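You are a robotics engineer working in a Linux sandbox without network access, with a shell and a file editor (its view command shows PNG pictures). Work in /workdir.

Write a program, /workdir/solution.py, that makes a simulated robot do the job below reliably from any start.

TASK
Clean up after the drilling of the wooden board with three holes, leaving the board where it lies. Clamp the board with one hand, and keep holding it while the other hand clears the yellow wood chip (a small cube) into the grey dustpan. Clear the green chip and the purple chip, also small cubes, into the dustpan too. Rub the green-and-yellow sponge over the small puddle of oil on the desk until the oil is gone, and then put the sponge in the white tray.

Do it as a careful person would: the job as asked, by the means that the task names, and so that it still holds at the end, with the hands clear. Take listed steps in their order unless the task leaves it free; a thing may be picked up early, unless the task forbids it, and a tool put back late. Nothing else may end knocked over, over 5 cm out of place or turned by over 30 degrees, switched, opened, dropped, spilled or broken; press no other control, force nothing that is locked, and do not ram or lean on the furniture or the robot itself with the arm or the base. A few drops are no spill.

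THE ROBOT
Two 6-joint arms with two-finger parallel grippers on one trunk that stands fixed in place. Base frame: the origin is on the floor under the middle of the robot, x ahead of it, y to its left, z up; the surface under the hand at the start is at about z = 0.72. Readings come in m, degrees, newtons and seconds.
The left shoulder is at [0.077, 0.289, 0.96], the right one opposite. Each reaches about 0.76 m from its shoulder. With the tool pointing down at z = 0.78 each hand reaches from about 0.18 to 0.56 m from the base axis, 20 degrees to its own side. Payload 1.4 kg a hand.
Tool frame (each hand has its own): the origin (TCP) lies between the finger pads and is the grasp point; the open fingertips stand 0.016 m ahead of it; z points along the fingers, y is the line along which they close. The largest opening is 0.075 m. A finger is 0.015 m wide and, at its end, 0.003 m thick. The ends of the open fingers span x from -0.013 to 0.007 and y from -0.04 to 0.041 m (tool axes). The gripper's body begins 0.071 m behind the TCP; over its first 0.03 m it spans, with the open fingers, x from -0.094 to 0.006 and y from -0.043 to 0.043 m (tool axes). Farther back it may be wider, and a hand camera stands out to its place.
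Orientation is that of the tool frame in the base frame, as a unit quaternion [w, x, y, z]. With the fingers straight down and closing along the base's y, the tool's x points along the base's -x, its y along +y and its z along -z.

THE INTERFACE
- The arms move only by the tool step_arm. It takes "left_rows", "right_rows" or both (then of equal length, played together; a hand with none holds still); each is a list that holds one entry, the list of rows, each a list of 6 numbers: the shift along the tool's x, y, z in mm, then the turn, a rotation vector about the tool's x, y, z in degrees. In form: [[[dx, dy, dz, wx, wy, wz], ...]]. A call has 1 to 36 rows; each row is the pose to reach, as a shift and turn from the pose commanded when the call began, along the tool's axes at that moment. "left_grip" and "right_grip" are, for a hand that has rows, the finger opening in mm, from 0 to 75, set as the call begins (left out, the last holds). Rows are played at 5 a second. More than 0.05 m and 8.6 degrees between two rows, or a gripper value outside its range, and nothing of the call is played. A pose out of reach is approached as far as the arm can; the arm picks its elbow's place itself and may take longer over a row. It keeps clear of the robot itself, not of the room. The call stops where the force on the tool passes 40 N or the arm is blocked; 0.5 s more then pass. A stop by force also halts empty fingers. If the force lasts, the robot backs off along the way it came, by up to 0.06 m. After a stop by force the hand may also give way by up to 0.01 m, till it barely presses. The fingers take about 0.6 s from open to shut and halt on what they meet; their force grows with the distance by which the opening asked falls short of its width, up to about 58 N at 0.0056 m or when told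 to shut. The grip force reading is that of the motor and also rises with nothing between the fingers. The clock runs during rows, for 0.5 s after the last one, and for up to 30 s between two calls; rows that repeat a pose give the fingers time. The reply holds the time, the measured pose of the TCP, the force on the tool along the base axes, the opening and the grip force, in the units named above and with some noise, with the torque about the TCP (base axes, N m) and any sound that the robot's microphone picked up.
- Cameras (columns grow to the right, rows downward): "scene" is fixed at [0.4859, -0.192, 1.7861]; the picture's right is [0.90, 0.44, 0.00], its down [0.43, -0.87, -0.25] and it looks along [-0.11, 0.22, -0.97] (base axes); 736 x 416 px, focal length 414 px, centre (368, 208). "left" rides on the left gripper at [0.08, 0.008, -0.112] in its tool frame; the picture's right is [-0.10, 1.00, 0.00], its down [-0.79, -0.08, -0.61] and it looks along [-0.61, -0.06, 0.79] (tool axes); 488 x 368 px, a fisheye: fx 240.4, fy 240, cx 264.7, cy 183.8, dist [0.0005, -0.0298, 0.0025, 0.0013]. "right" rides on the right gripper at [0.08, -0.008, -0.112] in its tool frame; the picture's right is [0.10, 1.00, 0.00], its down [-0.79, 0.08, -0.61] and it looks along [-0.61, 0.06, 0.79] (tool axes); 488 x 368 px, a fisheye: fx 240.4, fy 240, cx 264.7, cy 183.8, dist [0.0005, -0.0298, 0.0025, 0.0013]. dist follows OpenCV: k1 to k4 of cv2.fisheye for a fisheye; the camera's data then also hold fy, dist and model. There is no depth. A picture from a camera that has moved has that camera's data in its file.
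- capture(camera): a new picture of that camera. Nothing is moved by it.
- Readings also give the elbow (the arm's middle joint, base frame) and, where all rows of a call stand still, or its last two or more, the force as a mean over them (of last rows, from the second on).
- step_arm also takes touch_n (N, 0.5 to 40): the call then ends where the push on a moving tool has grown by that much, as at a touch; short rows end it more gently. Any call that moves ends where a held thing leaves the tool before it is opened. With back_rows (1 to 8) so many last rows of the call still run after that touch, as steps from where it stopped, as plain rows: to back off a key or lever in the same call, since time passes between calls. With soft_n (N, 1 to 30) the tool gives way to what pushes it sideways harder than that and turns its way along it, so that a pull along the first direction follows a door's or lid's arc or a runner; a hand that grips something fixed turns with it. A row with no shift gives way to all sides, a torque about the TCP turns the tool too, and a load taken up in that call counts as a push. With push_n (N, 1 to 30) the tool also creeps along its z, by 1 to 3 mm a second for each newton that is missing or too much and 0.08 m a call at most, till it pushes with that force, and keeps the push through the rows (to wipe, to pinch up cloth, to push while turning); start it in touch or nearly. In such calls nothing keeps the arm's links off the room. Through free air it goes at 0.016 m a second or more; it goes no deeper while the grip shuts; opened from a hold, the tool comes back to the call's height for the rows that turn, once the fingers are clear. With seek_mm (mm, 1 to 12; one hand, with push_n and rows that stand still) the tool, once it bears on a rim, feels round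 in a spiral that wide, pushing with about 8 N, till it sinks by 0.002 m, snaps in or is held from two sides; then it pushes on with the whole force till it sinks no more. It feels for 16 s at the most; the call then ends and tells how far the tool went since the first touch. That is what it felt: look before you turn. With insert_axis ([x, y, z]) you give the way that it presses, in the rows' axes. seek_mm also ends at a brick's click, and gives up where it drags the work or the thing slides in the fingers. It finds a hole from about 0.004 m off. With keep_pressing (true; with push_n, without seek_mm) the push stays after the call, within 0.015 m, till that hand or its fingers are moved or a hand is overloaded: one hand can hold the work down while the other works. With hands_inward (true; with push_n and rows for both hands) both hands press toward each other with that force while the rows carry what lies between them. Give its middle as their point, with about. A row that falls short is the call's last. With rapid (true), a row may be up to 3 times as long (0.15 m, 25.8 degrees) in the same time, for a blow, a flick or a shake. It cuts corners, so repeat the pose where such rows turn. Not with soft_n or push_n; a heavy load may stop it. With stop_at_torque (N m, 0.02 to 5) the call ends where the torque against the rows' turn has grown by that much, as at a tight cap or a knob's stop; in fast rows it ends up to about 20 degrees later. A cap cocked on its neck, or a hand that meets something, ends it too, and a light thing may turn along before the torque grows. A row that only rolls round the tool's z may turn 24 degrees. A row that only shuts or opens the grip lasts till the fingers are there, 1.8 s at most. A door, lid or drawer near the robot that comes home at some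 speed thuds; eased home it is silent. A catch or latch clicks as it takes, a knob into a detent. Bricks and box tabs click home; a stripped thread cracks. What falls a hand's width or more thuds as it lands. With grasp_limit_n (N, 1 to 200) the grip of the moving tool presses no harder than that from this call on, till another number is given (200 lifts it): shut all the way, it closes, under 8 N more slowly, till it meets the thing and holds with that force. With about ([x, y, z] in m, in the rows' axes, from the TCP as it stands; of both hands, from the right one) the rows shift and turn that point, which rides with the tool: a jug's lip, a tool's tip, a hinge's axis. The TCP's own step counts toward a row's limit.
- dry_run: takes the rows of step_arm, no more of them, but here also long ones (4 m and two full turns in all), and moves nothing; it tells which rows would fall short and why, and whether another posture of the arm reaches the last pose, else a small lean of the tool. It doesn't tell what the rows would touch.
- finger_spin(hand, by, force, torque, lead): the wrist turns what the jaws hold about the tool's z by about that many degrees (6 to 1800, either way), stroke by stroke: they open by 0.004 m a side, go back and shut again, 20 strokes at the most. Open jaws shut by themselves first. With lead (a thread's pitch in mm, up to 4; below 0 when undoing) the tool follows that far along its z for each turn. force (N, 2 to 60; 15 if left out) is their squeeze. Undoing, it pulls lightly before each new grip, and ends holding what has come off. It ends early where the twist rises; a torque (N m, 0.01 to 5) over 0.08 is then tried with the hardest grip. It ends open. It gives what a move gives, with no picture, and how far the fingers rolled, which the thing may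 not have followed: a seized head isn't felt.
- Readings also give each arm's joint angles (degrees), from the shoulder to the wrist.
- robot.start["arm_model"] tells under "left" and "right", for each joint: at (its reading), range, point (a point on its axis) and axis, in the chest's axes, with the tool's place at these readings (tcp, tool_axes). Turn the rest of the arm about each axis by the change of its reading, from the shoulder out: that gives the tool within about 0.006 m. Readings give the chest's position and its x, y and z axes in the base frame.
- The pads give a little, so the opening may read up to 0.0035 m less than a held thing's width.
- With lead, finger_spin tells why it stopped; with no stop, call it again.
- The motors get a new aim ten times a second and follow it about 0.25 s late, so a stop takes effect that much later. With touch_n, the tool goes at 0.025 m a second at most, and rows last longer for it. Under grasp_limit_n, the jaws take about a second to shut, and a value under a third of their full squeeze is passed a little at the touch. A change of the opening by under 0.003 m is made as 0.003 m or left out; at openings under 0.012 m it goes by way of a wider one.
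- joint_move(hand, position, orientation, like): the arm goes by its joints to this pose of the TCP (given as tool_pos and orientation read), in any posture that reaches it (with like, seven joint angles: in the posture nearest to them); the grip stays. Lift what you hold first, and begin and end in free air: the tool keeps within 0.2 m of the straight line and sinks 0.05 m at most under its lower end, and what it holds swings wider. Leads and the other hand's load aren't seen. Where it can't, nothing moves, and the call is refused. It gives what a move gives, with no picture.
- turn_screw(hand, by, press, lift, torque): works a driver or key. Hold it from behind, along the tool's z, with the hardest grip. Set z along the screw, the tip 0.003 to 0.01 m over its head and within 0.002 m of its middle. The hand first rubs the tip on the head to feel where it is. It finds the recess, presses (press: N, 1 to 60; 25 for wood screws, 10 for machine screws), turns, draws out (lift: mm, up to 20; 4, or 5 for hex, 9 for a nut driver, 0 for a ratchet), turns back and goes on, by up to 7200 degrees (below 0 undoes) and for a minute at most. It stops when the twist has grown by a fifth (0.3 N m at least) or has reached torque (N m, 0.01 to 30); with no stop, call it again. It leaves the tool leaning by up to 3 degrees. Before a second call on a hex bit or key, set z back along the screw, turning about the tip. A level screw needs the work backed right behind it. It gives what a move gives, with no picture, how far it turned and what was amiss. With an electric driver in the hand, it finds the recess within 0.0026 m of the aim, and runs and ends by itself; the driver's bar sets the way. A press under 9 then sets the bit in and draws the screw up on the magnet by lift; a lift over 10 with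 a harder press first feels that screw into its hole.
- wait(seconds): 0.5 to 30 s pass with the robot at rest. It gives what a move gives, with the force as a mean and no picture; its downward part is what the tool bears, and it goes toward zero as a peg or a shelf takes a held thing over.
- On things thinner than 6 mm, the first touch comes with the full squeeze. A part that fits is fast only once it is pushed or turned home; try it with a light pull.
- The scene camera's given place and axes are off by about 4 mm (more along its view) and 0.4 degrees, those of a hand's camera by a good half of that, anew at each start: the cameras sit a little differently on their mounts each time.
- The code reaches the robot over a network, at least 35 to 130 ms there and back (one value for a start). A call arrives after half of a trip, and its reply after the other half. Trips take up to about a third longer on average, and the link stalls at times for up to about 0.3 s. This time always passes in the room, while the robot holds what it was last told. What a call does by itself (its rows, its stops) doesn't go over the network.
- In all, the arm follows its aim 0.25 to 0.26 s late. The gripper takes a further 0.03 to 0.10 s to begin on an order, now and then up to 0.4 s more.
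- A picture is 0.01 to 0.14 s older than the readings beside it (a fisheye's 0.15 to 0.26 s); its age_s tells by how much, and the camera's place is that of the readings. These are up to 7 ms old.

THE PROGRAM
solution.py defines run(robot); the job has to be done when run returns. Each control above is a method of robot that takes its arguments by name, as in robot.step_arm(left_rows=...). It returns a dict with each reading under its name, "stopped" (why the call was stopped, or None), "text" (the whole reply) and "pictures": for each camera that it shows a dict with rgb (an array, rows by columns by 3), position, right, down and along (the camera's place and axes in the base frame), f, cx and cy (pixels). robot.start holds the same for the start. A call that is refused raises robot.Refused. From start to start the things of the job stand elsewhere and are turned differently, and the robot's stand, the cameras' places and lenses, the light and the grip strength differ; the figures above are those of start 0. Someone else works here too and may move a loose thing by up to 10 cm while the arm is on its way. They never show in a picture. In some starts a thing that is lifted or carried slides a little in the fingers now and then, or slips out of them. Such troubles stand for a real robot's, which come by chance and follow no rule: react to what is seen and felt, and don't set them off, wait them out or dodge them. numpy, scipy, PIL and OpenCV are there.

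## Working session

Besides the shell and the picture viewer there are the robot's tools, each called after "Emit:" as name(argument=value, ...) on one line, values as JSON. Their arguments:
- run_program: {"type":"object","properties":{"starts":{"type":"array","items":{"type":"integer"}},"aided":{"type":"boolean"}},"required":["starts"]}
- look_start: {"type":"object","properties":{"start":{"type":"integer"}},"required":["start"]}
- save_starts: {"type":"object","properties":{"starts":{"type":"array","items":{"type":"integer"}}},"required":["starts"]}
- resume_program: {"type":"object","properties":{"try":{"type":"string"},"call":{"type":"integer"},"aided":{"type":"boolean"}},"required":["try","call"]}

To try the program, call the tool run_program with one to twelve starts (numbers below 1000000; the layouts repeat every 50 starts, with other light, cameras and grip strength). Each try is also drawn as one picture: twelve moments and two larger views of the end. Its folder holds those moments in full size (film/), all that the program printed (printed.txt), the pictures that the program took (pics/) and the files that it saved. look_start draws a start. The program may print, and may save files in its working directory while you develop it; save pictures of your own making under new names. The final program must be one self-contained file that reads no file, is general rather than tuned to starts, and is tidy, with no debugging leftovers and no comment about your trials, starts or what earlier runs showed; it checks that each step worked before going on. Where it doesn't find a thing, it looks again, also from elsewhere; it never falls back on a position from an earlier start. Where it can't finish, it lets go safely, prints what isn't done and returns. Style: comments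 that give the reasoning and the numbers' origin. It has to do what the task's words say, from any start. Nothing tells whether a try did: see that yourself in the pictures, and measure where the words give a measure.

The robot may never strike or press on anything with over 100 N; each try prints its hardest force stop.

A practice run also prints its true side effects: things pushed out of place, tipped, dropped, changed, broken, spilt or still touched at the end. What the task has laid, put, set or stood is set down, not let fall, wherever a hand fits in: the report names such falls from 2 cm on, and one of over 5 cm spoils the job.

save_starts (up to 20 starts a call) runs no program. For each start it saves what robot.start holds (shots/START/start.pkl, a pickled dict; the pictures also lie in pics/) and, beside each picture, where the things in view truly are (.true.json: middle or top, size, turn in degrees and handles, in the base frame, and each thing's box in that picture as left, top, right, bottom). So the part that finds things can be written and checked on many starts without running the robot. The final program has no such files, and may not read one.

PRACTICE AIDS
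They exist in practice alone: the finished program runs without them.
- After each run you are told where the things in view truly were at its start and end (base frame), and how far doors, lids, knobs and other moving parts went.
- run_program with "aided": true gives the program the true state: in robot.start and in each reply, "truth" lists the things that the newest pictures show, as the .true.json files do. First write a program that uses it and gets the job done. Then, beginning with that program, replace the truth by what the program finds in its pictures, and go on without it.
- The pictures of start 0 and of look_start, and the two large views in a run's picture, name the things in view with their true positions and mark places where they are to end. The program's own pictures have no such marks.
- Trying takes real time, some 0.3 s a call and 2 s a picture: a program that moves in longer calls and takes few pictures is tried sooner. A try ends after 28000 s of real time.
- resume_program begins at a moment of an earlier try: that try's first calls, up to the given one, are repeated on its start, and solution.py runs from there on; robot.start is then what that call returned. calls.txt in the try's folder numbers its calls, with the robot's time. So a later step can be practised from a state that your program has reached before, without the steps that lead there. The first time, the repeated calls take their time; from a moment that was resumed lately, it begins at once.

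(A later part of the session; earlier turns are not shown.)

```bash
cd /workdir && cat src/c_vis.py
```

```text
# ---------------------------------------------------------------- the things' shapes
# All in the thing's own frame (origin under its middle), measured in the cameras' pictures.

CHIPS = ("yellow", "green", "purple")
CHIP = 0.03                                   # edge of a chip
BOARD = (0.064, 0.2, 0.026)
SPONGE = (0.09, 0.06, 0.032)
PAN_FLOOR, TRAY_FLOOR = 0.005, 0.004
SQUARE_HOLE, ROUND_HOLE, OBLONG_HOLE = -0.07, -0.014, 0.054    # along the board; all 0.034 wide


def corners(x, y, z0, z1):
    return grid((-x / 2, x / 2), (-y / 2, y / 2), (z0, z1)).T


def rounded(x, y, r, z):
    a = np.radians([0, 45, 90])
    quarter = np.c_[x / 2 - r + r * np.cos(a), y / 2 - r + r * np.sin(a), [z] * 3]
    return np.vstack([quarter * [i, j, 1] for i in (1, -1) for j in (1, -1)])


def ring(points):
    return np.stack([points, np.roll(points, -1, 0)], 1)


def board_rims():
    """The rims of the two open holes, and for each piece of rim the middle of its hole."""
    a = np.radians(np.arange(0, 360, 30))
    oblong = np.array([[-1, -1, 0], [1, -1, 0], [1, 1, 0], [-1, 1, 0]]) * [0.017, 0.032, 0]
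    circle = 0.0174 * np.c_[np.cos(a), np.sin(a), 0 * a]
    middles = np.array([[0, OBLONG_HOLE, BOARD[2]]] * 4 + [[0, ROUND_HOLE, BOARD[2]]] * 12)
    return np.vstack([ring(oblong), ring(circle)]) + middles[:, None], middles


RIMS = board_rims()
HULL = {name: corners(CHIP, CHIP, 0, CHIP) for name in CHIPS}
HULL["board"] = corners(BOARD[0], BOARD[1], 0, BOARD[2])
HULL["sponge"] = np.vstack([rounded(0.092, 0.062, 0.007, z) for z in (0.026, 0.032)])   # its green layer
HULL["tray"] = rounded(0.169, 0.119, 0.015, 0.032)               # its rim; the walls mirror the wood
HULL["pan"] = np.array([[x, y, z] for y in (-0.121, 0.121)       # the lip is at +x, the handle at -x
                        for x, z in ((-0.082, 0), (-0.08, 0.051), (0, 0.043), (0.132, 0.002))])
# The point that a thing's patch of colour is centred on, and that patch's area from above.
PATCH = {name: ((0, 0, CHIP / 2), 0.0011) for name in CHIPS}
PATCH.update(board=((0, OBLONG_HOLE, BOARD[2]), 0.0021), sponge=((0, 0, 0.03), 0.0057),
             tray=((0, 0, 0.02), 0.018), pan=((0, 0, 0.01), 0.038))
SYMMETRY = dict({name: 90 for name in CHIPS}, board=360, pan=360, sponge=180, tray=180)
# The mix of red, green and blue that is higher inside a thing's outline than on the desk.
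CONTRAST = dict(yellow=(0.2, 0.85, -1), green=(-1, 0, 0), purple=(0, -1, 0), sponge=(-1, 0, 0),
                tray=(-0.7, 0, 0.7), pan=(-1, 0, 0.2), board=(0, -1, 0))
WORK_AREA = np.array([[0.12, -0.5], [0.92, 0.5]])              # about what the two arms reach


def outline(name, place, eye):
    """A thing's edges as seen from eye, in its own frame, and for each a point on its inner side."""
    if name == "board":                       # wood on wood: only the holes stand out
        return RIMS
    V = HULL[name]
    d = V - apply(inv(placed(place)), eye)
    z = d.mean(0) / np.linalg.norm(d.mean(0))
    across = np.linalg.svd(z[None])[2][1:]
    flat = d @ across.T / np.maximum(d @ z, 1e-3)[:, None]
    order = cv2.convexHull(flat.astype(np.float32), returnPoints=False)[:, 0]
    return ring(V[order]), np.tile(V.mean(0), (len(order), 1))


def surface(things, name, xy):
    """Height of what the named thing rests on at xy."""
    for base, low, high, top in (("board", (-0.032, -0.1), (0.032, 0.1), BOARD[2]),
                                 ("pan", (-0.08, -0.12), (0.1, 0.12), PAN_FLOOR),
                                 ("tray", (-0.073, -0.048), (0.073, 0.048), TRAY_FLOOR)):
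        if name not in ("board", "pan", "tray") and base in things:
            p = apply(inv(placed(things[base])), [xy[0], xy[1], 0])[:2]
            if within(p, (low, high)):
                return DESK + top
    return DESK


# ---------------------------------------------------------------- seeing

def sample(image, uv):
    uv = np.asarray(uv, np.float32)
    flat = uv.reshape(len(uv), -1, 2)
    out = cv2.remap(image, flat, None, cv2.INTER_LINEAR, borderMode=cv2.BORDER_REPLICATE)
    return out.reshape(uv.shape[:-1] + image.shape[2:])


def contours(mask, least):
    """The outlines of those patches that are at least so many pixels thick."""
    mask = cv2.morphologyEx(mask.astype(np.uint8), cv2.MORPH_OPEN, np.ones((least, least), np.uint8))
    return cv2.findContours(mask, cv2.RETR_EXTERNAL, cv2.CHAIN_APPROX_NONE)[0]


def within(points, bounds):
    return np.all(points > bounds[0]) and np.all(points < bounds[1])


def camera_pose(picture):
    u, _, vt = np.linalg.svd(np.stack([picture["right"], picture["down"], picture["along"]], 1))
    return pose(picture["position"], u @ vt)


class View:
    """One picture. Colours are taken relative to the desk's, which undoes light and colour cast."""

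    def __init__(self, picture, arms=(), mount=None, opening=0.0):
        self.rgb = np.asarray(picture["rgb"])
        self.T = camera_pose(picture)
        self.f = np.array([picture["f"], picture.get("fy", picture["f"])], float)
        self.c = np.array([picture["cx"], picture["cy"]], float)
        self.k = np.array(picture["dist"], float) if picture.get("model") == "fisheye" else None
        self.tool = None if mount is None else self.T @ inv(mount)
        image = cv2.GaussianBlur(self.rgb.astype(np.float32), (0, 0), 0.8) + 2
        self.open = np.zeros(image.shape[:2], np.float32)        # 1 where the desk can be seen
        self.open[3:-3, 3:-3] = 1
        for *middle, radius in arms:
            ahead = apply(inv(self.T), middle)[2]
            if ahead > 2 * radius:
                cv2.circle(self.open, self.project(middle).round().astype(int), int(self.f[0] * (radius + 0.006) / ahead), 0, -1)
        if mount is not None:
            self.open[self.own_hand(mount, opening) > 0] = 0
            v, u = np.indices(self.open.shape)
            self.open[np.hypot(u - self.c[0], v - self.c[1]) > 1.04 * self.f[0]] = 0      # beyond the lens's circle
        r, g, b = np.moveaxis(image, -1, 0)
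        wood = (self.open > 0) & (g > 70) & (r > 1.35 * b) & (r < 3.5 * b) & (r > 0.9 * g) & (r < 1.5 * g)
        self.image = image / np.median(image[wood] if wood.any() else image[self.open > 0], 0)
        logs = np.log(self.image + 0.02)
        self.light = logs[..., 1]
        self.red, self.blue = logs[..., 0] - self.light, logs[..., 2] - self.light
        self.pale = self.blue > 0.2 + 0.35 * np.clip(self.light, 0, 0.35)     # more so than the desk's sheen

    def project(self, points, T=None):
        T = self.T if T is None else T
        X = (np.asarray(points, float) - T[:3, 3]) @ T[:3, :3]
        if self.k is None:
            return X[..., :2] / X[..., 2:] * self.f + self.c
        r = np.maximum(np.hypot(X[..., 0], X[..., 1]), 1e-9)
        angle = np.minimum(np.arctan2(r, X[..., 2]), 1.8)        # the lens model folds back farther out
        return X[..., :2] * (angle * self.stretch(angle) / r)[..., None] * self.f + self.c

    def stretch(self, angle):
        return np.polyval(np.r_[self.k[::-1], 1], angle ** 2)

    def on_plane(self, uv, z):
        """Where the rays of these pixels meet the level z (far off, for rays that don't)."""
        m = (np.asarray(uv, float) - self.c) / self.f
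        ahead = np.ones_like(m[..., :1])
        if self.k is not None:
            angle = bent = np.maximum(np.linalg.norm(m, axis=-1, keepdims=True), 1e-9)
            for _ in range(8):
                angle = bent / self.stretch(angle)
            m, ahead = m * np.sin(angle) / bent, np.cos(angle)
        d = np.concatenate([m, ahead], -1) @ self.T[:3, :3].T
        return self.T[:3, 3] + d * (z - self.T[2, 3]) / np.minimum(d[..., 2:], -1e-3)

    def own_hand(self, mount, opening):
        """The pixels that the camera's own gripper covers."""
        finger = np.array([[0.008, 0, 0.017], [-0.012, 0, 0.017], [0.008, 0.004, 0.017], [0.008, 0.025, -0.055],
                           [0.008, 0.025, -0.066], [0.008, 0, -0.066], [-0.094, 0, -0.06]]) + [0, opening / 2, 0]
        body = grid((0.009, -0.094), (-0.055, 0.055), (-0.062, -0.2)).T
        mask = np.zeros(self.rgb.shape[:2], np.uint8)
        for V in (finger, finger * [1, -1, 1], body):
            dense = np.linspace(V[:, None], V[None], 5).reshape(-1, 3)
            cv2.fillConvexPoly(mask, cv2.convexHull(self.project(dense, mount).round().astype(np.int32)), 1)
        return cv2.dilate(mask, np.ones((9, 9), np.uint8))

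    def colour(self, name):
        """The pixels that have the thing's colour. The limits lie about halfway to the desk's."""
        light, red, blue = self.light, self.red, self.blue
        if name == "purple":
            return (red > 0.45) & (blue > 0.6) & (light + red > -1.7)
        if name in ("green", "sponge"):
            return (red < -0.5) & (light > -1.9)
        if name == "yellow":
            return (blue < -0.8) & (np.abs(red - 0.1) < 0.22) & (light > -0.75)
        if name == "board":                   # a hole: wood, darker than all within a hole's width
            width = int(0.05 * self.f[0] / (self.T[2, 3] - DESK)) | 1
            around = cv2.morphologyEx(light, cv2.MORPH_CLOSE, cv2.getStructuringElement(cv2.MORPH_ELLIPSE, (width, width)))
            return (light < around - 0.2) & (blue < 0.15) & (red > 0)
        return self.pale & (red < 0) & (light > -0.9)            # the pan's and the tray's grey

    def patches(self, name):
        """Middles of the patches of colour that are about the thing's size."""
        anchor, area = PATCH[name]
        found = []
        for contour in contours(self.colour(name) * self.open, 3):
            points = self.on_plane(contour[:, 0], DESK + anchor[2])
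            m = cv2.moments((points[:, :2] * 1000).astype(np.float32))
            if 0.2 < m["m00"] * 1e-6 / area < (4 if name in CHIPS else 2):
                xy = np.array([m["m10"], m["m01"]]) / m["m00"] / 1000
                if within(xy, WORK_AREA):
                    found.append(self.project([xy[0], xy[1], DESK + anchor[2]]))
        return found

    def edge_samples(self, name, place, T=None):
        """Points along the outline: in the thing's frame, in the picture, and their outward normals."""
        T = self.T if T is None else T
        at = placed(place)
        edges, inner = outline(name, place, T[:3, 3])
        ends = self.project(apply(at, edges), T)
        counts = np.clip(np.linalg.norm(ends[:, 1] - ends[:, 0], axis=1) / 3, 1, 12).astype(int)
        k = np.repeat(np.arange(len(edges)), counts)
        along = edges[k, 1] - edges[k, 0]
        P = edges[k, 0] + np.concatenate([0.1 + 0.8 * (np.arange(n) + 0.5) / n for n in counts])[:, None] * along
        uv = self.project(apply(at, P), T)
        t = self.project(apply(at, P + 0.01 * along), T) - uv
        N = np.c_[t[:, 1], -t[:, 0]] / np.maximum(np.linalg.norm(t, axis=1, keepdims=True), 1e-9)
        inward = self.project(apply(at, P + 0.01 * (inner[k] - P)), T) - uv
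        return P, uv, N * -np.sign((inward * N).sum(1))[:, None]

    def match(self, name, guesses, span):
        """Slides the outline of each guessed place by up to span pixels; gives the best (score, place)."""
        if name == "board":
            inside = -np.clip(self.light, -1.2, 0.4) / 0.25
        elif name == "pan":                   # grey, or the black of its lip and shaded walls
            inside = self.pale | (self.light < -1.1)
        else:
            inside = self.colour(name)
        blur = 1.0 if self.tool is None else 1.8                 # a hand's unknown tilt distorts the outline
        inside = cv2.GaussianBlur(inside.astype(np.float32), (0, 0), blur)
        steps = np.linspace(-span, span, 2 * int(np.ceil(span / 2)) + 1)
        shifts = grid(steps, steps).T[:, None]
        best = (-1.0, None)
        for place in guesses:
            at = placed(place)
            _, uv, N = self.edge_samples(name, place)
            seen = sample(self.open, uv + shifts)
            step = np.clip(sample(inside, uv - 2.5 * blur * N + shifts) - sample(inside, uv + 2.5 * blur * N + shifts), -0.3, 1)
            score = (step * seen).sum(1) / np.maximum(seen.sum(1), 0.4 * len(uv))
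            if name == "pan":                 # its outline is nearly square: the black lip tells the front
                lip, floor = (sample(self.light, self.project(apply(at, grid([x], (-0.08, -0.04, 0, 0.04, 0.08), [0.004]).T)) + shifts)
                              for x in (0.11, 0.06))
                score = 0.7 * score + 0.3 * np.clip(floor - lip, 0, 1).mean(1)
            i = score.argmax()
            if score[i] > best[0]:
                anchor = apply(at, PATCH[name][0])
                moved = self.on_plane(self.project(anchor) + shifts[i, 0], anchor[2]) - anchor
                best = (score[i], place + np.r_[moved, 0])
        return best

    def edges_near(self, name, place, T, reach):
        """For each point of the outline the sharpest step of colour within reach pixels across it."""
        P, uv, N = self.edge_samples(name, place, T)
        steps = np.arange(-reach - 1, reach + 1.01, 0.5)
        profile = sample(self.image, uv[:, None] + steps[:, None] * N[:, None]) @ np.array(CONTRAST[name])
        drop, at = profile[:, :-4] - profile[:, 4:], steps[2:-2]
        i = np.clip((drop * np.exp(-0.5 * (at / reach) ** 2)).argmax(1), 1, len(at) - 2)
        a, b, c = (drop[np.arange(len(drop)), i + j] for j in (-1, 0, 1))
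        offset = at[i] + 0.5 * np.clip(0.5 * (a - c) / np.minimum(a - 2 * b + c, -1e-6), -1, 1)
        seen = sample(self.open, uv) > 0.99
        return P, uv + offset[:, None] * N, N, seen * np.clip((b - 0.03) / 0.07, 0, 1), seen

    def fit(self, name, place):
        """Fits the thing's place to its edges. A hand's true height and tilt differ from the readings
        by some mm and degrees, so they are fitted too. Gives the share of the outline that fits,
        the place, and the true pose of the camera."""
        pivot = (self.T if self.tool is None else self.tool)[:3, 3]
        spread = np.r_[0.05, 0.05, 0.5, (0.005, 0.045, 0.045) if self.tool is not None else (1e-6,) * 3]

        def unpack(x):
            R = Rotation.from_rotvec([x[4], x[5], 0]).as_matrix()
            camera = pose(pivot + R @ (self.T[:3, 3] - pivot) + x[3] * UP, R @ self.T[:3, :3])
            return place + [x[0], x[1], 0, x[2]], camera

        def miss(x):
            at, camera = unpack(x)
            return ((self.project(apply(placed(at), P), camera) - uv) * N).sum(1)

        x = np.zeros(6)
        for reach in (10, 8, 6, 4, 2.5, 2.5) if self.tool is not None else (3, 2.5, 2):
            P, uv, N, weight, seen = self.edges_near(name, *unpack(x), reach)
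            for _ in range(3):
                r = miss(x)
                J = np.stack([(miss(x + e) - r) / 1e-5 for e in np.eye(6) * 1e-5], 1)
                w = weight / (1 + (r / (0.35 * reach)) ** 2) ** 2 / 1.5 ** 2      # edges are good to 1.5 px
                x = x - np.linalg.solve(J.T @ (J * w[:, None]) + np.diag(spread ** -2.0), J.T @ (w * r) + x / spread ** 2)
        share = (weight * (np.abs(miss(x)) < 1.3)).sum() / max(seen.sum(), 0.4 * len(seen))
        return (share, *unpack(x))

    def find(self, name, things, expected=None):
        """Looks for a thing: all over the picture, or round the place where it is expected.
        Gives its place and the camera's true pose, or None."""
        anchor = np.array(PATCH[name][0])
        best = (-1.0, None)
        if expected is not None:              # 36 px: a hand's error of 6 degrees and the scene camera's
            best = self.match(name, [expected + [0, 0, 0, a] for a in np.radians([-8, -4, 0, 4, 8])], 36)
            if best[1][2] != surface(things, name, best[1][:2]):
                best = (-1.0, None)
        if best[0] < 0.7:
            for uv in self.patches(name):
                z = surface(things, name, self.on_plane(uv, DESK + BOARD[2] + anchor[2]))
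                if z != DESK + BOARD[2]:
                    z = surface(things, name, self.on_plane(uv, DESK + anchor[2]))
                middle = self.on_plane(uv, z + anchor[2])
                yaws = np.radians(np.arange(0, SYMMETRY[name], 6))
                guesses = [np.r_[middle - turn(2, yaw) @ anchor, yaw] for yaw in yaws]
                span = {"pan": 0.04, "tray": 0.025}.get(name, 0.012) * self.f[0] / np.linalg.norm(middle - self.T[:3, 3])
                best = max(best, self.match(name, guesses, span), key=lambda found: found[0])
        if best[0] < 0.45:
            return None
        share, place, camera = self.fit(name, best[1])
        self.debug = (best[0], share)
        return (place, camera) if share > 0.45 else None

    def bare(self, things):
        """The pixels of the desk that neither an arm nor a known thing covers."""
        parts = contours(self.wood() * self.open, 7)
        largest = max(map(cv2.contourArea, parts), default=0)
        mask = np.ones(self.open.shape, np.uint8)
        if largest:
            cv2.fillConvexPoly(mask, cv2.convexHull(np.vstack([c for c in parts if cv2.contourArea(c) > largest / 10])), 0)
        for name, place in things.items():
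            for V in [HULL[name]] + [corners(sx, sy, 0, top) + [x, y, 0] for x, y, sx, sy, top in BOXES[name]]:
                V = apply(placed(place), V + 0.007 * np.sign(V - V.mean(0)))
                cv2.fillConvexPoly(mask, cv2.convexHull(self.project(V).round().astype(np.int32)), 1)
        return (self.open > 0) & (mask == 0)

    def wood(self):
        return (np.abs(self.red - 0.08) < 0.25) & (self.blue > -0.65) & ~self.pale & (self.light > -1)

    def on_desk(self, contour):
        return self.on_plane(contour[:, 0], DESK)[:, :2].astype(np.float32)

    def oil(self, things):
        """The outlines of the patches of oil, the largest first. Oil takes a third of the blue out
        of the wood's colour, with a sharp rim. Shade also reddens the wood, and the light that
        yellow things throw on it fades softly. A glare counts where oil is beside it."""
        bare = self.bare(things)
        desk = (bare & self.wood()).astype(np.float32)
        tint = self.blue + 1.2 * self.red
        size = 0.05 * self.f[0] / (self.T[2, 3] - DESK)

        def local(values):                    # less the mean of the wood round about
            return values - cv2.GaussianBlur(values * desk, (0, 0), size) / (cv2.GaussianBlur(desk, (0, 0), size) + 1e-6)

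        oily = (desk > 0) & (local(tint) < -0.15) & (np.abs(local(self.light)) < 0.3)
        near = cv2.distanceTransform(1 - oily.astype(np.uint8), cv2.DIST_L2, 3) < 0.35 * size
        rim = cv2.morphologyEx(tint, cv2.MORPH_GRADIENT, np.ones((5, 5)))
        found = []
        glare = bare & near & (local(self.light) > 0.05) & (local(tint) > 0.1)
        for contour in contours(cv2.morphologyEx((oily | glare).astype(np.uint8), cv2.MORPH_CLOSE, np.ones((4, 4))), 3):
            u, v = contour[:, 0].T
            points = self.on_desk(contour)
            if np.percentile(rim[v, u], 25) > 0.18 and within(points, WORK_AREA):
                found.append(points)
        return sorted(found, key=cv2.contourArea, reverse=True)

    def clutter(self, things):
        """Boxes round whatever else lies on the desk. Heights can't be seen from above,
        so a thing is taken to be as high as it is wide, up to 0.06 m."""
        boxes = []
        oil = self.oil(things)
        for contour in contours(self.bare(things) & ~self.wood(), 4):
            points = self.on_desk(contour)
            (x, y), size, yaw = cv2.minAreaRect(points)
            if any(within(p, WORK_AREA) for p in points) and all(cv2.pointPolygonTest(p, (x, y), True) < -0.015 for p in oil):
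                boxes.append((x, y, np.radians(yaw), size[0] / 2, size[1] / 2, DESK + min(*size, 0.06)))
        return boxes
```

```bash
cd /workdir && cat src/d_plan.py
```

```text
# ---------------------------------------------------------------- keeping clear

# Each thing as upright boxes: middle x and y, size in x and y, height.
BOXES = {name: [(0, 0, CHIP, CHIP, CHIP)] for name in CHIPS}
BOXES["board"], BOXES["sponge"] = [(0, 0, *BOARD)], [(0, 0, *SPONGE)]
BOXES["tray"] = [box for s in (1, -1) for box in ((0.079 * s, 0, 0.011, 0.119, 0.032), (0, 0.054 * s, 0.169, 0.011, 0.032))]
BOXES["pan"] = [(-0.081, 0, 0.008, 0.245, 0.055), (-0.145, 0, 0.13, 0.035, 0.064)] + [
    (x, y, length, 0.006, top) for y in (-0.121, 0.121)
    for x, length, top in ((-0.04, 0.085, 0.052), (0.033, 0.066, 0.043), (0.099, 0.066, 0.022))]
# In the base frame (x, y, yaw, half sizes, top): the desk, the robot's plate, its pole, the arms' feet.
FIXED = [(0, 0, 0, 9, 9, DESK), (0, 0, 0, 0.15, 0.45, 0.9), (0, 0, 0, 0.06, 0.08, 2.0),
         (0.06, 0.3, 0, 0.04, 0.04, 1.0), (0.06, -0.3, 0, 0.04, 0.04, 1.0)]
MARGIN = 0.025       # on the way, a hand is up to 16 mm from where it is read and trails by some more
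GUARD = 0.012        # the robot itself halts an arm this near to the other one


def boxes_of(things, leave_out=()):
    return [(*apply(placed(place), [x, y, 0])[:2], place[3], sx / 2, sy / 2, place[2] + height)
            for name, place in things.items() if name not in leave_out for x, y, sx, sy, height in BOXES[name]]


def distances(balls, boxes):
    """How far each ball is from the nearest box."""
    x, y, z = (balls[..., i, None].astype(np.float32) for i in range(3))
    bx, by, yaw, half_x, half_y, top = np.array(boxes, np.float32).T
    x, y, c, s = x - bx, y - by, np.cos(yaw), np.sin(yaw)
    out = (np.abs(c * x + s * y) - half_x, np.abs(c * y - s * x) - half_y, z - top)
    return np.sqrt(sum(np.maximum(d, 0) ** 2 for d in out).min(-1)) - balls[..., 3]


def between(hand, a, b, step=0.025, turn_step=6.0):
    """Joint angles on the straight way from a to b, without a, at about such steps of the tool."""
    T = frames(hand, np.linspace(a, b, 9))[3]
    length = np.linalg.norm(np.diff(T[:, :3, 3], axis=0), axis=1).max() * 8
    angle = np.degrees(np.linalg.norm(rotvec(np.swapaxes(T[:-1, :3, :3], 1, 2) @ T[1:, :3, :3]), axis=1)).max() * 8
    return np.linspace(a, b, int(max(length / step, angle / turn_step)) + 2)[1:]


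def route(hand, start, goal, tool_balls, boxes, other):
    """Joint angles that lead from start to goal clear of the boxes and the other arm, or None."""
    rng = np.random.default_rng(0)

    def room(q):
        balls = arm_balls(hand, q, tool_balls)
        return np.minimum(distances(balls[:, :-len(LINKS[0])], boxes).min(1), gaps(other[None], balls)[0] - GUARD)

    ends = np.array([start, goal])
    end_poses, end_room, end_slack = frames(hand, ends)[3], room(ends), min(0, slack(start))

    def clear(a, b):
        q = between(hand, a, b, 0.015, 5.0)
        away = np.linalg.norm(frames(hand, q)[3][:, None, :3, 3] - end_poses[:, :3, 3], axis=-1)
        wanted = np.minimum(MARGIN, (end_room - 0.003 + 0.1 * away).min(1))     # less only near a tight end
        return slack(b) >= end_slack and np.all(room(q) > wanted)

    def shortened(path):
        for _ in range(40 if len(path) > 2 else 0):
            i, j = np.sort(rng.choice(len(path) - 1, 2, replace=False))
            a, b = (path[k] + rng.random() * (path[k + 1] - path[k]) for k in (i, j))
            if clear(a, b):
                path = path[:i + 1] + [a, b] + path[j + 1:]
        return pruned(path)

    def pruned(path):
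        if len(path) == 1:
            return path
        reached = next((j for j in range(len(path) - 1, 1, -1) if clear(path[0], path[j])), 1)
        return path[:1] + pruned(path[reached:])

    # As low as will do, since what slips from the fingers then has less far to fall.
    for lift in (0, 0.02, 0.04, 0.07, 0.11, 0.16):
        path = [start, *joints(hand, shifted(end_poses, lift * UP)), goal]
        if all(clear(a, b) for a, b in zip(path, path[1:])):
            return pruned(path)

    # Otherwise two random trees grow towards each other (RRT-Connect), ever wider round the straight way.
    trees = [([start], [0]), ([goal], [0])]
    weights = np.array([3, 3, 2, 1.5, 1.2, 0.7])                 # about how far each joint moves the hand

    def grow(tree, target, steps):
        nodes, parents = tree
        i = int(np.linalg.norm((np.array(nodes) - target) * weights, axis=1).argmin())
        for _ in range(steps):
            far = np.linalg.norm((target - nodes[i]) * weights)
            q = nodes[i] + (target - nodes[i]) * min(1, 0.4 / max(far, 1e-9))
            if not clear(nodes[i], q):
                return False
            nodes.append(q)
            parents.append(i)
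            i = len(nodes) - 1
            if far <= 0.4:
                return True
        return False

    def branch(tree):
        nodes, parents = tree
        chain = [len(nodes) - 1]
        while chain[-1]:
            chain.append(parents[chain[-1]])
        return [nodes[i] for i in chain]

    for k in range(1200):
        near, far = trees[k % 2], trees[1 - k % 2]
        size = len(near[0])
        target = start + rng.random() * (goal - start) + rng.normal(size=6) * min(0.25 + k / 300, 1.0)
        grow(near, np.clip(target, *LIMIT), 2)
        if len(near[0]) > size and grow(far, near[0][-1], 30):
            return shortened(branch(trees[0])[::-1] + branch(trees[1])[1:])
    return None


# ---------------------------------------------------------------- choosing how to take and put
# Every way of doing a thing gets a cost that stands for its risk: 0 is easy, 1 is worth a detour.

Stance = collections.namedtuple("Stance", "cost T way opening balls")    # way leads from T up to the hover
HOVER = 0.05


def short_of(value, wanted):
    return np.maximum(1 - value / wanted, 0) ** 2


def stances(hand, T, cost, opening, boxes, ways, load=None, tip_boxes=None, most=500):
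    """The tool poses T that the hand can take and back away from by one of the ways, cheapest first."""
    T, cost = np.concatenate([T] * len(ways)), np.concatenate([cost + 0.1 * i for i in range(len(ways))])
    way = np.concatenate([np.broadcast_to(way, (len(T) // len(ways), 3)) for way in ways])
    q = joints(hand, np.stack([T, shifted(T, way)], 1))
    # Corrections need 12 degrees in each joint, and 20 in the elbow, which gains little reach near straight.
    cost = cost + 2 * short_of(slack(q).min(1), 12) + 2 * short_of(np.degrees(q[..., 2] - LIMIT[0, 2]).min(1), 20)
    order = np.flatnonzero(slack(q).min(1) > 0)
    order = order[np.argsort(cost[order])]
    tool_balls = hand_balls(hand, opening)
    fingers = 2 * len(FINGER)
    found = []
    for chunk in np.array_split(order, len(order) // 200 + 1):
        if len(chunk) == 0 or len(found) >= most and sorted(s.cost for s in found)[most - 1] < cost[chunk[0]]:
            break
        balls = arm_balls(hand, q[chunk], tool_balls)
        room = distances(balls[:, 0, :-len(LINKS[0])], boxes)
        if tip_boxes is not None:
            room[:, :fingers] = distances(balls[:, 0, :fingers], tip_boxes)
        # A hand steered by its camera is right to 5 mm at the fingertips and to 4 degrees.
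        wanted = 0.005 + 0.07 * np.linalg.norm(balls[:, 0, :room.shape[1], :3] - T[chunk, None, :3, 3], axis=-1)
        sure = (room / wanted).min(1)
        if load is not None:
            sure = np.minimum(sure, distances(carried(T[chunk], load), boxes[1:]).min(1) / 0.012)
        high = distances(balls[:, 1, :-len(LINKS[0])], boxes).min(1)
        total = cost[chunk] + 5 * short_of(sure, 1.3) + 3 * short_of(high, MARGIN)
        found += [Stance(total[k], T[i], way[i], opening, balls[k].reshape(-1, 4))
                  for k, i in enumerate(chunk) if sure[k] > 0.15 and high[k] > 0.008]
    return sorted(found, key=lambda s: s.cost)[:most]


def crowding(gap):
    """The cost of two arms this near to each other; each is steered some mm off its plan."""
    return np.where(gap > GUARD + 0.005, 6 * short_of(gap - GUARD, 0.05), np.inf)


def grasps(hand, name, place, boxes):
    """Ways to take a chip or the sponge."""
    if name == "sponge":                      # across its width; the tips stay 11 mm over the desk for the wiping
        face, lean = grid((0, 180), range(0, 51, 5))
        R = tool_rot(np.degrees(place[3]) + face, lean)
        T = pose(place[:3] + 0.019 * UP - R @ [-0.003, 0, 0.01], R)
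        return stances(hand, T, ((lean - 20) / 40) ** 2, 0.075, boxes, [HOVER * UP])
    # Best square on, with the tips 9 mm past the middle; askew, canted or short where nothing else goes.
    face, skew, lean, cant, short = grid(range(0, 360, 90), range(-30, 46, 15), range(-30, 66, 5), (-10, 0, 10), (0, 0.005, 0.01))
    R = tool_rot(np.degrees(place[3]) + face + skew, lean, cant)
    T = pose(place[:3] + CHIP / 2 * UP - R @ [-0.003, 0, 0.007] - R[:, :, 2] * short[:, None], R)
    cost = np.minimum(np.abs(skew) / 15, 2) + np.abs(cant) / 10 + (short / 0.007) ** 2 + ((lean - 20) / 50) ** 2
    return stances(hand, T, cost, 0.06, boxes, [HOVER * UP, -HOVER * 1.2 * R[:, :, 2]])


def pinches():
    """Where the board can be pinched without being turned by it: the middle, the direction of closing
    (in the board's frame), the width there and a cost. A finger is 24 mm wide at the board's top."""
    found = [((x, y), (1, 0), 0.015, 0.0) for x in (-0.0245, 0.0245) for y in (0.045, 0.054, 0.063)]   # the long hole's sides
    found += [((0, 0.093), (0, 1), 0.014, 0.5)]                                                       # its end
    found += [((0, y), (1, 0), BOARD[0], 0.5) for y in (-0.085, -0.06, -0.03, 0, 0.03, 0.06, 0.085)]   # right across
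    for side in (1, -1):
        for a in np.radians([35, 45, 55]):    # from within a corner of the long hole to the board's corner
            inner = np.array([0.017 - 0.012 * np.cos(a), 0.086 - 0.012 * np.sin(a)])
            way = np.array([np.sin(a), np.cos(a)])
            width = ([0.032, 0.1] - inner) @ way
            found.append(((inner + way * width / 2) * [side, 1], way * [side, 1], width, 0.7 + 3 * abs(a - np.pi / 4)))
        for a in np.radians(range(-45, 46, 15)):                 # from within the round hole to the side
            way = np.array([side * np.cos(a), np.sin(a)])
            outer = 0.032 / np.cos(a) + 0.012 * abs(np.tan(a))
            found.append(([0, ROUND_HOLE] + way * (outer + 0.0126) / 2, way, outer - 0.0126, 1 + a * a))
    return found


def clamps(hand, place, boxes, other_boxes):
    """Ways to pinch the board, with the fingertips 11 mm below its top."""
    found = []
    for middle, way, width, cost in pinches():
        face, lean = grid((-90, 90), np.arange(0, 56, 5))
        R = tool_rot(np.degrees(place[3] + np.arctan2(way[1], way[0])) + face, lean)
        tip = np.array([[0.006, 0, 0.016], [-0.008, 0, 0.016], [0.006, 0, 0.004], [-0.02, 0, 0.004]]) @ np.swapaxes(R, 1, 2)
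        T = pose(apply(placed(place), [*middle, BOARD[2] - 0.011]) - np.c_[tip.mean(1)[:, :2], tip[..., 2].min(1)], R)
        opening = min(width + 0.021, 0.075)   # this puts the inner finger near the middle of its hole
        for stance in stances(hand, T, cost + ((lean - 25) / 50) ** 2, opening, boxes, [HOVER * UP], tip_boxes=other_boxes):
            found.append(stance._replace(balls=arm_balls(hand, joints(hand, stance.T), hand_balls(hand, width))))
    return sorted(found, key=lambda s: s.cost)


def load_balls(name, hold):
    """A held thing as balls in the tool's frame; hold is its pose there."""
    if name == "sponge":
        balls = [[x, y, 0.016, 0.019] for x in (-0.03, 0, 0.03) for y in (-0.015, 0.015)]
    else:
        balls = [[0, 0, CHIP / 2, 0.022]]
    return carried(hold, np.array(balls))


def placings(hand, name, hold, spots, boxes, hover=HOVER, most=40):
    """Ways to set the held thing down. A spot is x, y, height, yaw, cost. The thing may be tipped
    about the line of closing: it then touches with an edge and settles by a few mm."""
    sponge = name == "sponge"
    index, tip = grid(range(len(spots)), (0, -8, 8, -15, 15) if sponge else (0, -10, 10, -20, 20, -30, 30))
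    spots = np.asarray(spots)[index.astype(int)]
    R = turn(2, spots[:, 3]) @ hold[:3, :3].T @ turn(1, np.radians(tip))
    body = apply(hold, corners(*SPONGE[:2], 0, SPONGE[2]) if sponge else HULL[name]) @ np.swapaxes(R, 1, 2)
    T = pose(spots[:, :3] - np.c_[body.mean(1)[:, :2], body[..., 2].min(1)], R)
    cost = spots[:, 4] + (tip / (12 if sponge else 25)) ** 2
    return stances(hand, T, cost, 0.068 if sponge else 0.05, boxes, [hover * UP], load_balls(name, hold), most=most)


def pan_spots(place):
    """Well inside the pan, 25 mm or more from where its floor ends."""
    x, y, yaw = grid(np.linspace(-0.04, 0.04, 5), np.linspace(-0.07, 0.07, 7), np.radians(range(0, 360, 15)))
    return np.c_[apply(placed(place), np.c_[x, y, 0 * x + PAN_FLOOR]), yaw, 0.3 * (x / 0.04) ** 2 + 0.2 * (y / 0.07) ** 2]


def tray_spots(place):
    x, yaw = grid((0, -0.01, 0.01), np.radians([0, 180, -8, 8, 172, 188]))
    return np.c_[apply(placed(place), np.c_[x, 0 * x, 0 * x + TRAY_FLOOR]), place[3] + yaw, np.abs(x) * 20 + np.abs(np.sin(yaw)) * 3]


def relay_spots(things, boxes):
    """Free places on the desk, the nearer to the hand that reaches the pan the better."""
    x, y = grid(np.arange(0.32, 0.6, 0.03), np.arange(-0.12, 0.13, 0.03))
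    room = distances(np.c_[x, y, 0 * x + DESK, 0 * x], boxes[1:] + [(*apply(placed(things["pan"]), [0.025, 0, 0])[:2], things["pan"][3], 0.11, 0.12, 1)])
    cost = 3 * short_of(room, 0.09) + 3 * np.hypot(x - 0.4, y - 0.1 * np.sign(things["pan"][1]))
    best = np.argsort(cost)[:12]
    return np.array([[x[i], y[i], DESK, yaw, cost[i]] for i in best for yaw in np.radians(range(0, 360, 15))])
```

```bash
cd /workdir && cat src/e_act.py src/f_job.py src/z_dev.py exp5.py
```

```text
# ---------------------------------------------------------------- moving an arm

class Setback(Exception):
    """A step didn't work out; the text tells how."""


class Arm:
    def __init__(self, robot, hand):
        self.robot, self.hand = robot, hand
        self.read(robot.start)
        self.aim = self.at                    # the pose last commanded, which rows start from
        self.mount = inv(self.at) @ camera_pose(robot.start["pictures"][hand])
        self.load, self.hold = None, None     # the thing carried, and its pose in the tool's frame
        self.hover = None                     # where to back away to, while the hand is down at a thing

    def read(self, reply):
        w, x, y, z = reply[self.hand + "_orientation"]
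        self.at = pose(reply[self.hand + "_tool_pos"], Rotation.from_quat([x, y, z, w]).as_matrix())
        self.opening = reply[self.hand + "_opening"]
        self.reply = reply

    def tool_balls(self, opening=0.0):
        balls = hand_balls(self.hand, max(opening, self.opening))
        return np.vstack([balls, load_balls(self.load, self.hold)]) if self.load else balls

    def balls(self):
        return arm_balls(self.hand, joints(self.hand, self.at), self.tool_balls())

    def play(self, poses, opening=None, **options):
        """Plays the poses as rows and tells why the robot stopped, if it did."""
        if opening is not None:
            options[self.hand + "_grip"] = opening * 1000
        for i in range(0, len(poses), 24):    # 24 rows turn by less than half a turn
            steps = inv(self.aim) @ np.array(poses[i:i + 24])
            rows = np.c_[steps[:, :3, 3] * 1000, np.degrees(rotvec(steps[:, :3, :3]))]
            self.read(self.robot.step_arm(**{self.hand + "_rows": [rows.round(3).tolist()]}, **options))
            self.aim = self.aim @ steps[-1]
            log(self, len(rows), options)
            if self.reply["stopped"] or apart(self.aim, self.at)[0] > 0.03:
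                self.aim = self.at
                return self.reply["stopped"] or "it fell short"
        return None

    def follow(self, poses, opening=None):
        """Plays the poses; the last one twice, so that the arm has come to rest for a picture."""
        stopped = self.play(list(poses) + [poses[-1]], opening)
        if stopped:
            raise Setback(f"the {self.hand} arm stopped: {stopped}")

    def way_to(self, T, step=0.012):
        """The straight way that brings the reading to T: what the arm now trails by is added."""
        target = pose(T[:3, 3] + self.aim[:3, 3] - self.at[:3, 3], self.aim[:3, :3] @ self.at[:3, :3].T @ T[:3, :3])
        return line(self.aim, target, step)

    def settle(self, T, tries=3):
        """Goes straight to T and takes up what friction in the joints leaves."""
        for _ in range(tries):
            distance, angle = apart(self.at, T)
            if distance < 0.0015 and angle < 1.0:
                break
            self.follow(self.way_to(T))

    def grip(self, opening, force=200):
        self.play([self.aim], opening, grasp_limit_n=force)

    def view(self, other):
        picture = self.robot.capture(camera=self.hand)["pictures"][self.hand]
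        hidden = [other.balls()] + ([carried(self.at, load_balls(self.load, self.hold))] if self.load else [])
        return View(picture, np.vstack(hidden), self.mount, self.opening)


# ---------------------------------------------------------------- the job

THINGS = ("board", "pan", "tray", "sponge") + CHIPS              # what others can lie on comes first
PARK = {hand: pose([0.27, 0.47 * s, 0.98], tool_rot(20 * s)) for hand, s in SIDE.items()}    # out of the scene camera's way


class Job:
    def __init__(self, robot):
        self.robot = robot
        self.arms = {hand: Arm(robot, hand) for hand in SIDE}
        self.things, self.seen, self.clutter, self.scene = {}, set(), [], None

    def other(self, arm):
        return self.arms[OTHER[arm.hand]]

    def boxes(self, *leave_out):
        carried_now = [arm.load for arm in self.arms.values()]
        return FIXED + self.clutter + boxes_of(self.things, list(leave_out) + carried_now)

    def survey(self):
        picture = self.robot.capture(camera="scene")["pictures"]["scene"]
        self.scene = View(picture, np.vstack([arm.balls() for arm in self.arms.values()]))
        self.seen = set()
        for name in THINGS:
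            found = self.scene.find(name, self.things, self.things.get(name))
            if found:
                self.things[name] = found[0]
                self.seen.add(name)
        self.clutter = self.scene.clutter(self.things)
        note("survey", {k: np.r_[v[:3], np.degrees(v[3])].round(3).tolist() for k, v in self.things.items()}, set(THINGS) - self.seen)

    def travel(self, arm, T, opening=None):
        path = route(arm.hand, joints(arm.hand, arm.aim), joints(arm.hand, T), arm.tool_balls(opening or 0),
                     self.boxes(), self.other(arm).balls())
        if path is None:
            raise Setback(f"the {arm.hand} arm finds no free way")
        arm.follow(frames(arm.hand, np.vstack([between(arm.hand, a, b) for a, b in zip(path, path[1:])]))[3], opening)

    def park(self, arm):
        if apart(arm.aim, PARK[arm.hand])[0] > 0.02:
            self.travel(arm, PARK[arm.hand])

    def sight(self, arm, name, T):
        """Looks at a thing with the hand's camera. T is a pose planned for the thing's known place;
        gives what the hand has to read in order to lie so to the thing as it truly is."""
        view = arm.view(self.other(arm))
        known = self.things[name]
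        found = view.find(name, self.things, known)
        if found is None:
            raise Setback(f"the {arm.hand} hand doesn't see the {name}")
        place, camera = found
        period = np.radians(SYMMETRY[name])
        place[3] = known[3] + (place[3] - known[3] + period / 2) % period - period / 2
        true = camera @ inv(arm.mount)
        note("sight", name, np.r_[(place - known)[:3] * 1000, np.degrees(place[3] - known[3])].round(1), "dz %.1f" % ((true - view.tool)[2, 3] * 1000),
             "tilt", np.degrees(rotvec(true[:3, :3] @ view.tool[:3, :3].T)).round(1), np.round(view.debug, 2))
        if np.linalg.norm(place[:3] - known[:3]) > 0.03 or abs(place[3] - known[3]) > 0.25:
            self.things[name] = place
            raise Setback(f"the {name} has been moved")
        T = placed(place) @ inv(placed(known)) @ T
        return pose(T[:3, 3] + view.tool[:3, 3] - true[:3, 3], view.tool[:3, :3] @ true[:3, :3].T @ T[:3, :3])

    def approach(self, arm, name, stance):
        self.travel(arm, shifted(stance.T, stance.way), stance.opening)
        for here, then in ((1.0, 0.45), (0.45, 0.0)):
            T = self.sight(arm, name, stance.T)
            arm.hover = shifted(T, stance.way)
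            arm.settle(shifted(T, here * stance.way), 1 if here == 1 else 2)
            arm.settle(shifted(T, then * stance.way), 2)
        note("final error", ((arm.at - T)[:3, 3] * 1000).round(1), round(apart(arm.at, T)[1], 1))
        return T

    def back_away(self, arm):
        if arm.hover is not None:
            hover, arm.hover = arm.hover, None
            arm.follow(line(arm.aim, hover))

    def take(self, arm, name, stance):
        self.approach(arm, name, stance)
        arm.grip(0.044 if name == "sponge" else 0, 30)
        arm.load, arm.hold = name, inv(stance.T) @ placed(self.things[name])
        self.back_away(arm)

    def best_placing(self, arm, name, hold, spots, other_balls):
        options = placings(arm.hand, name, hold, spots, self.boxes(name), 0.07, 200)
        if not options:
            return np.inf, None
        cost = [s.cost for s in options] + crowding(gaps(other_balls[None], np.array([s.balls for s in options]))[0])
        return cost.min(), options[cost.argmin()]

    def put(self, arm, where, spots):
        name = arm.load
        cost, stance = self.best_placing(arm, name, arm.hold, spots, self.other(arm).balls())
        note("put", cost)
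        self.travel(arm, shifted(stance.T, stance.way))
        T = self.sight(arm, where, stance.T)
        arm.hover = shifted(T, stance.way)
        arm.settle(arm.hover, 1)
        arm.settle(shifted(T, 0.008 * UP), 2)
        arm.play(arm.way_to(shifted(T, -0.004 * UP), 0.003), touch_n=4)
        note("set at", ((arm.at - T)[:3, 3] * 1000).round(1))
        arm.grip(stance.opening)
        at = stance.T @ arm.hold
        self.things[name] = np.r_[at[:2, 3], surface(self.things, name, at[:2, 3]), np.arctan2(at[1, 0], at[0, 0])]
        arm.load = None
        self.back_away(arm)

    def run(self):
        for arm in self.arms.values():
            self.park(arm)
        self.survey()
        left, right = self.arms["left"], self.arms["right"]
        C = clamps("right", self.things["board"], self.boxes(), self.boxes("board"))
        P = grasps("left", "yellow", self.things["yellow"], self.boxes("yellow"))
        g = gaps(np.array([p.balls for p in P]), np.array([c.balls for c in C]))
        total = np.array([p.cost for p in P])[:, None] + [c.cost for c in C] + crowding(g)
        i, j = np.unravel_index(total.argmin(), g.shape)
        note("plan", total[i, j], g[i, j])
        self.approach(right, "board", C[j])
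        right.grip(0, 15)
        self.take(left, "yellow", P[i])
        self.put(left, "pan", pan_spots(self.things["pan"]))
        self.park(left)
        right.grip(C[j].opening)
        self.back_away(right)
        self.park(right)
        for name in ("green", "purple"):
            self.survey()
            self.take(left, name, grasps("left", name, self.things[name], self.boxes(name))[0])
            self.put(left, "pan", pan_spots(self.things["pan"]))
            self.park(left)
        self.survey()


def run(robot):
    Job(robot).run()


def note(*args):
    print(*args)


def log(arm, n, options):
    r, h = arm.reply, arm.hand
    print(f"  {r['clock']:.1f} {h[0]} n{n} at {np.round(arm.at[:3, 3], 3)} e {((arm.at - arm.aim)[:3, 3] * 1000).round(1)} {apart(arm.at, arm.aim)[1]:.1f} "
          f"F {np.round(r[h + '_wrist_force'], 0)} o {arm.opening * 1000:.1f} g {r[h + '_finger_force']} {options or ''} {r['stopped'] or ''}")

def run(robot):
    job = Job(robot); self = job
    for arm in self.arms.values():
        self.park(arm)
    self.survey()
    arm = self.arms["right"]
    oil = self.scene.oil(self.things)[0]
    middle = (oil.min(0) + oil.max(0)) / 2
    print("oil", middle, oil.max(0) - oil.min(0))
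    G = grasps("right", "sponge", self.things["sponge"], self.boxes("sponge"))
    self.take(arm, "sponge", G[0])
    spots = [[*middle, DESK, yaw, 0] for yaw in np.radians(range(0, 360, 15))]
    S = placings("right", "sponge", arm.hold, spots, self.boxes())[0]
    self.travel(arm, shifted(S.T, S.way))
    for k, mode in enumerate(("plain", "push")):
        arm.settle(shifted(S.T, 0.008 * UP), 2)
        down = (arm.aim[:3, :3].T @ -UP).tolist()
        arm.play([arm.aim] * 8, push_n=2, insert_axis=down)
        print((arm.at - S.T)[:3, 3] * 1000)
        arm.aim = arm.at
        R = (S.T @ arm.hold)[:3, :3]
        a = np.arange(1, 37) * np.pi / 6
        base = arm.aim
        P = [shifted(base, R @ [0.012 * np.sin(t), 0.025 * np.cos(t) * min(1, t / 2), 0]) for t in a]
        for i in range(0, 36, 6):
            arm.play(P[i:i + 6], **(dict(push_n=2, insert_axis=down) if mode == "push" else {}))
        arm.view(self.other(arm))
        arm.settle(shifted(S.T, S.way), 1)
        arm.settle(shifted(S.T, S.way + R @ [0, -0.1 * np.sign(R[1, 1]), 0.02]), 1)
        arm.aim = arm.at
        v = arm.view(self.other(arm))
        print("oil", [(round(cv2.contourArea(p) * 1e6), p.mean(0)) for p in v.oil(self.things)])
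        arm.settle(shifted(S.T, S.way), 1)
    self.put(arm, "tray", tray_spots(self.things["tray"]))
    self.park(arm)
    self.survey()
```

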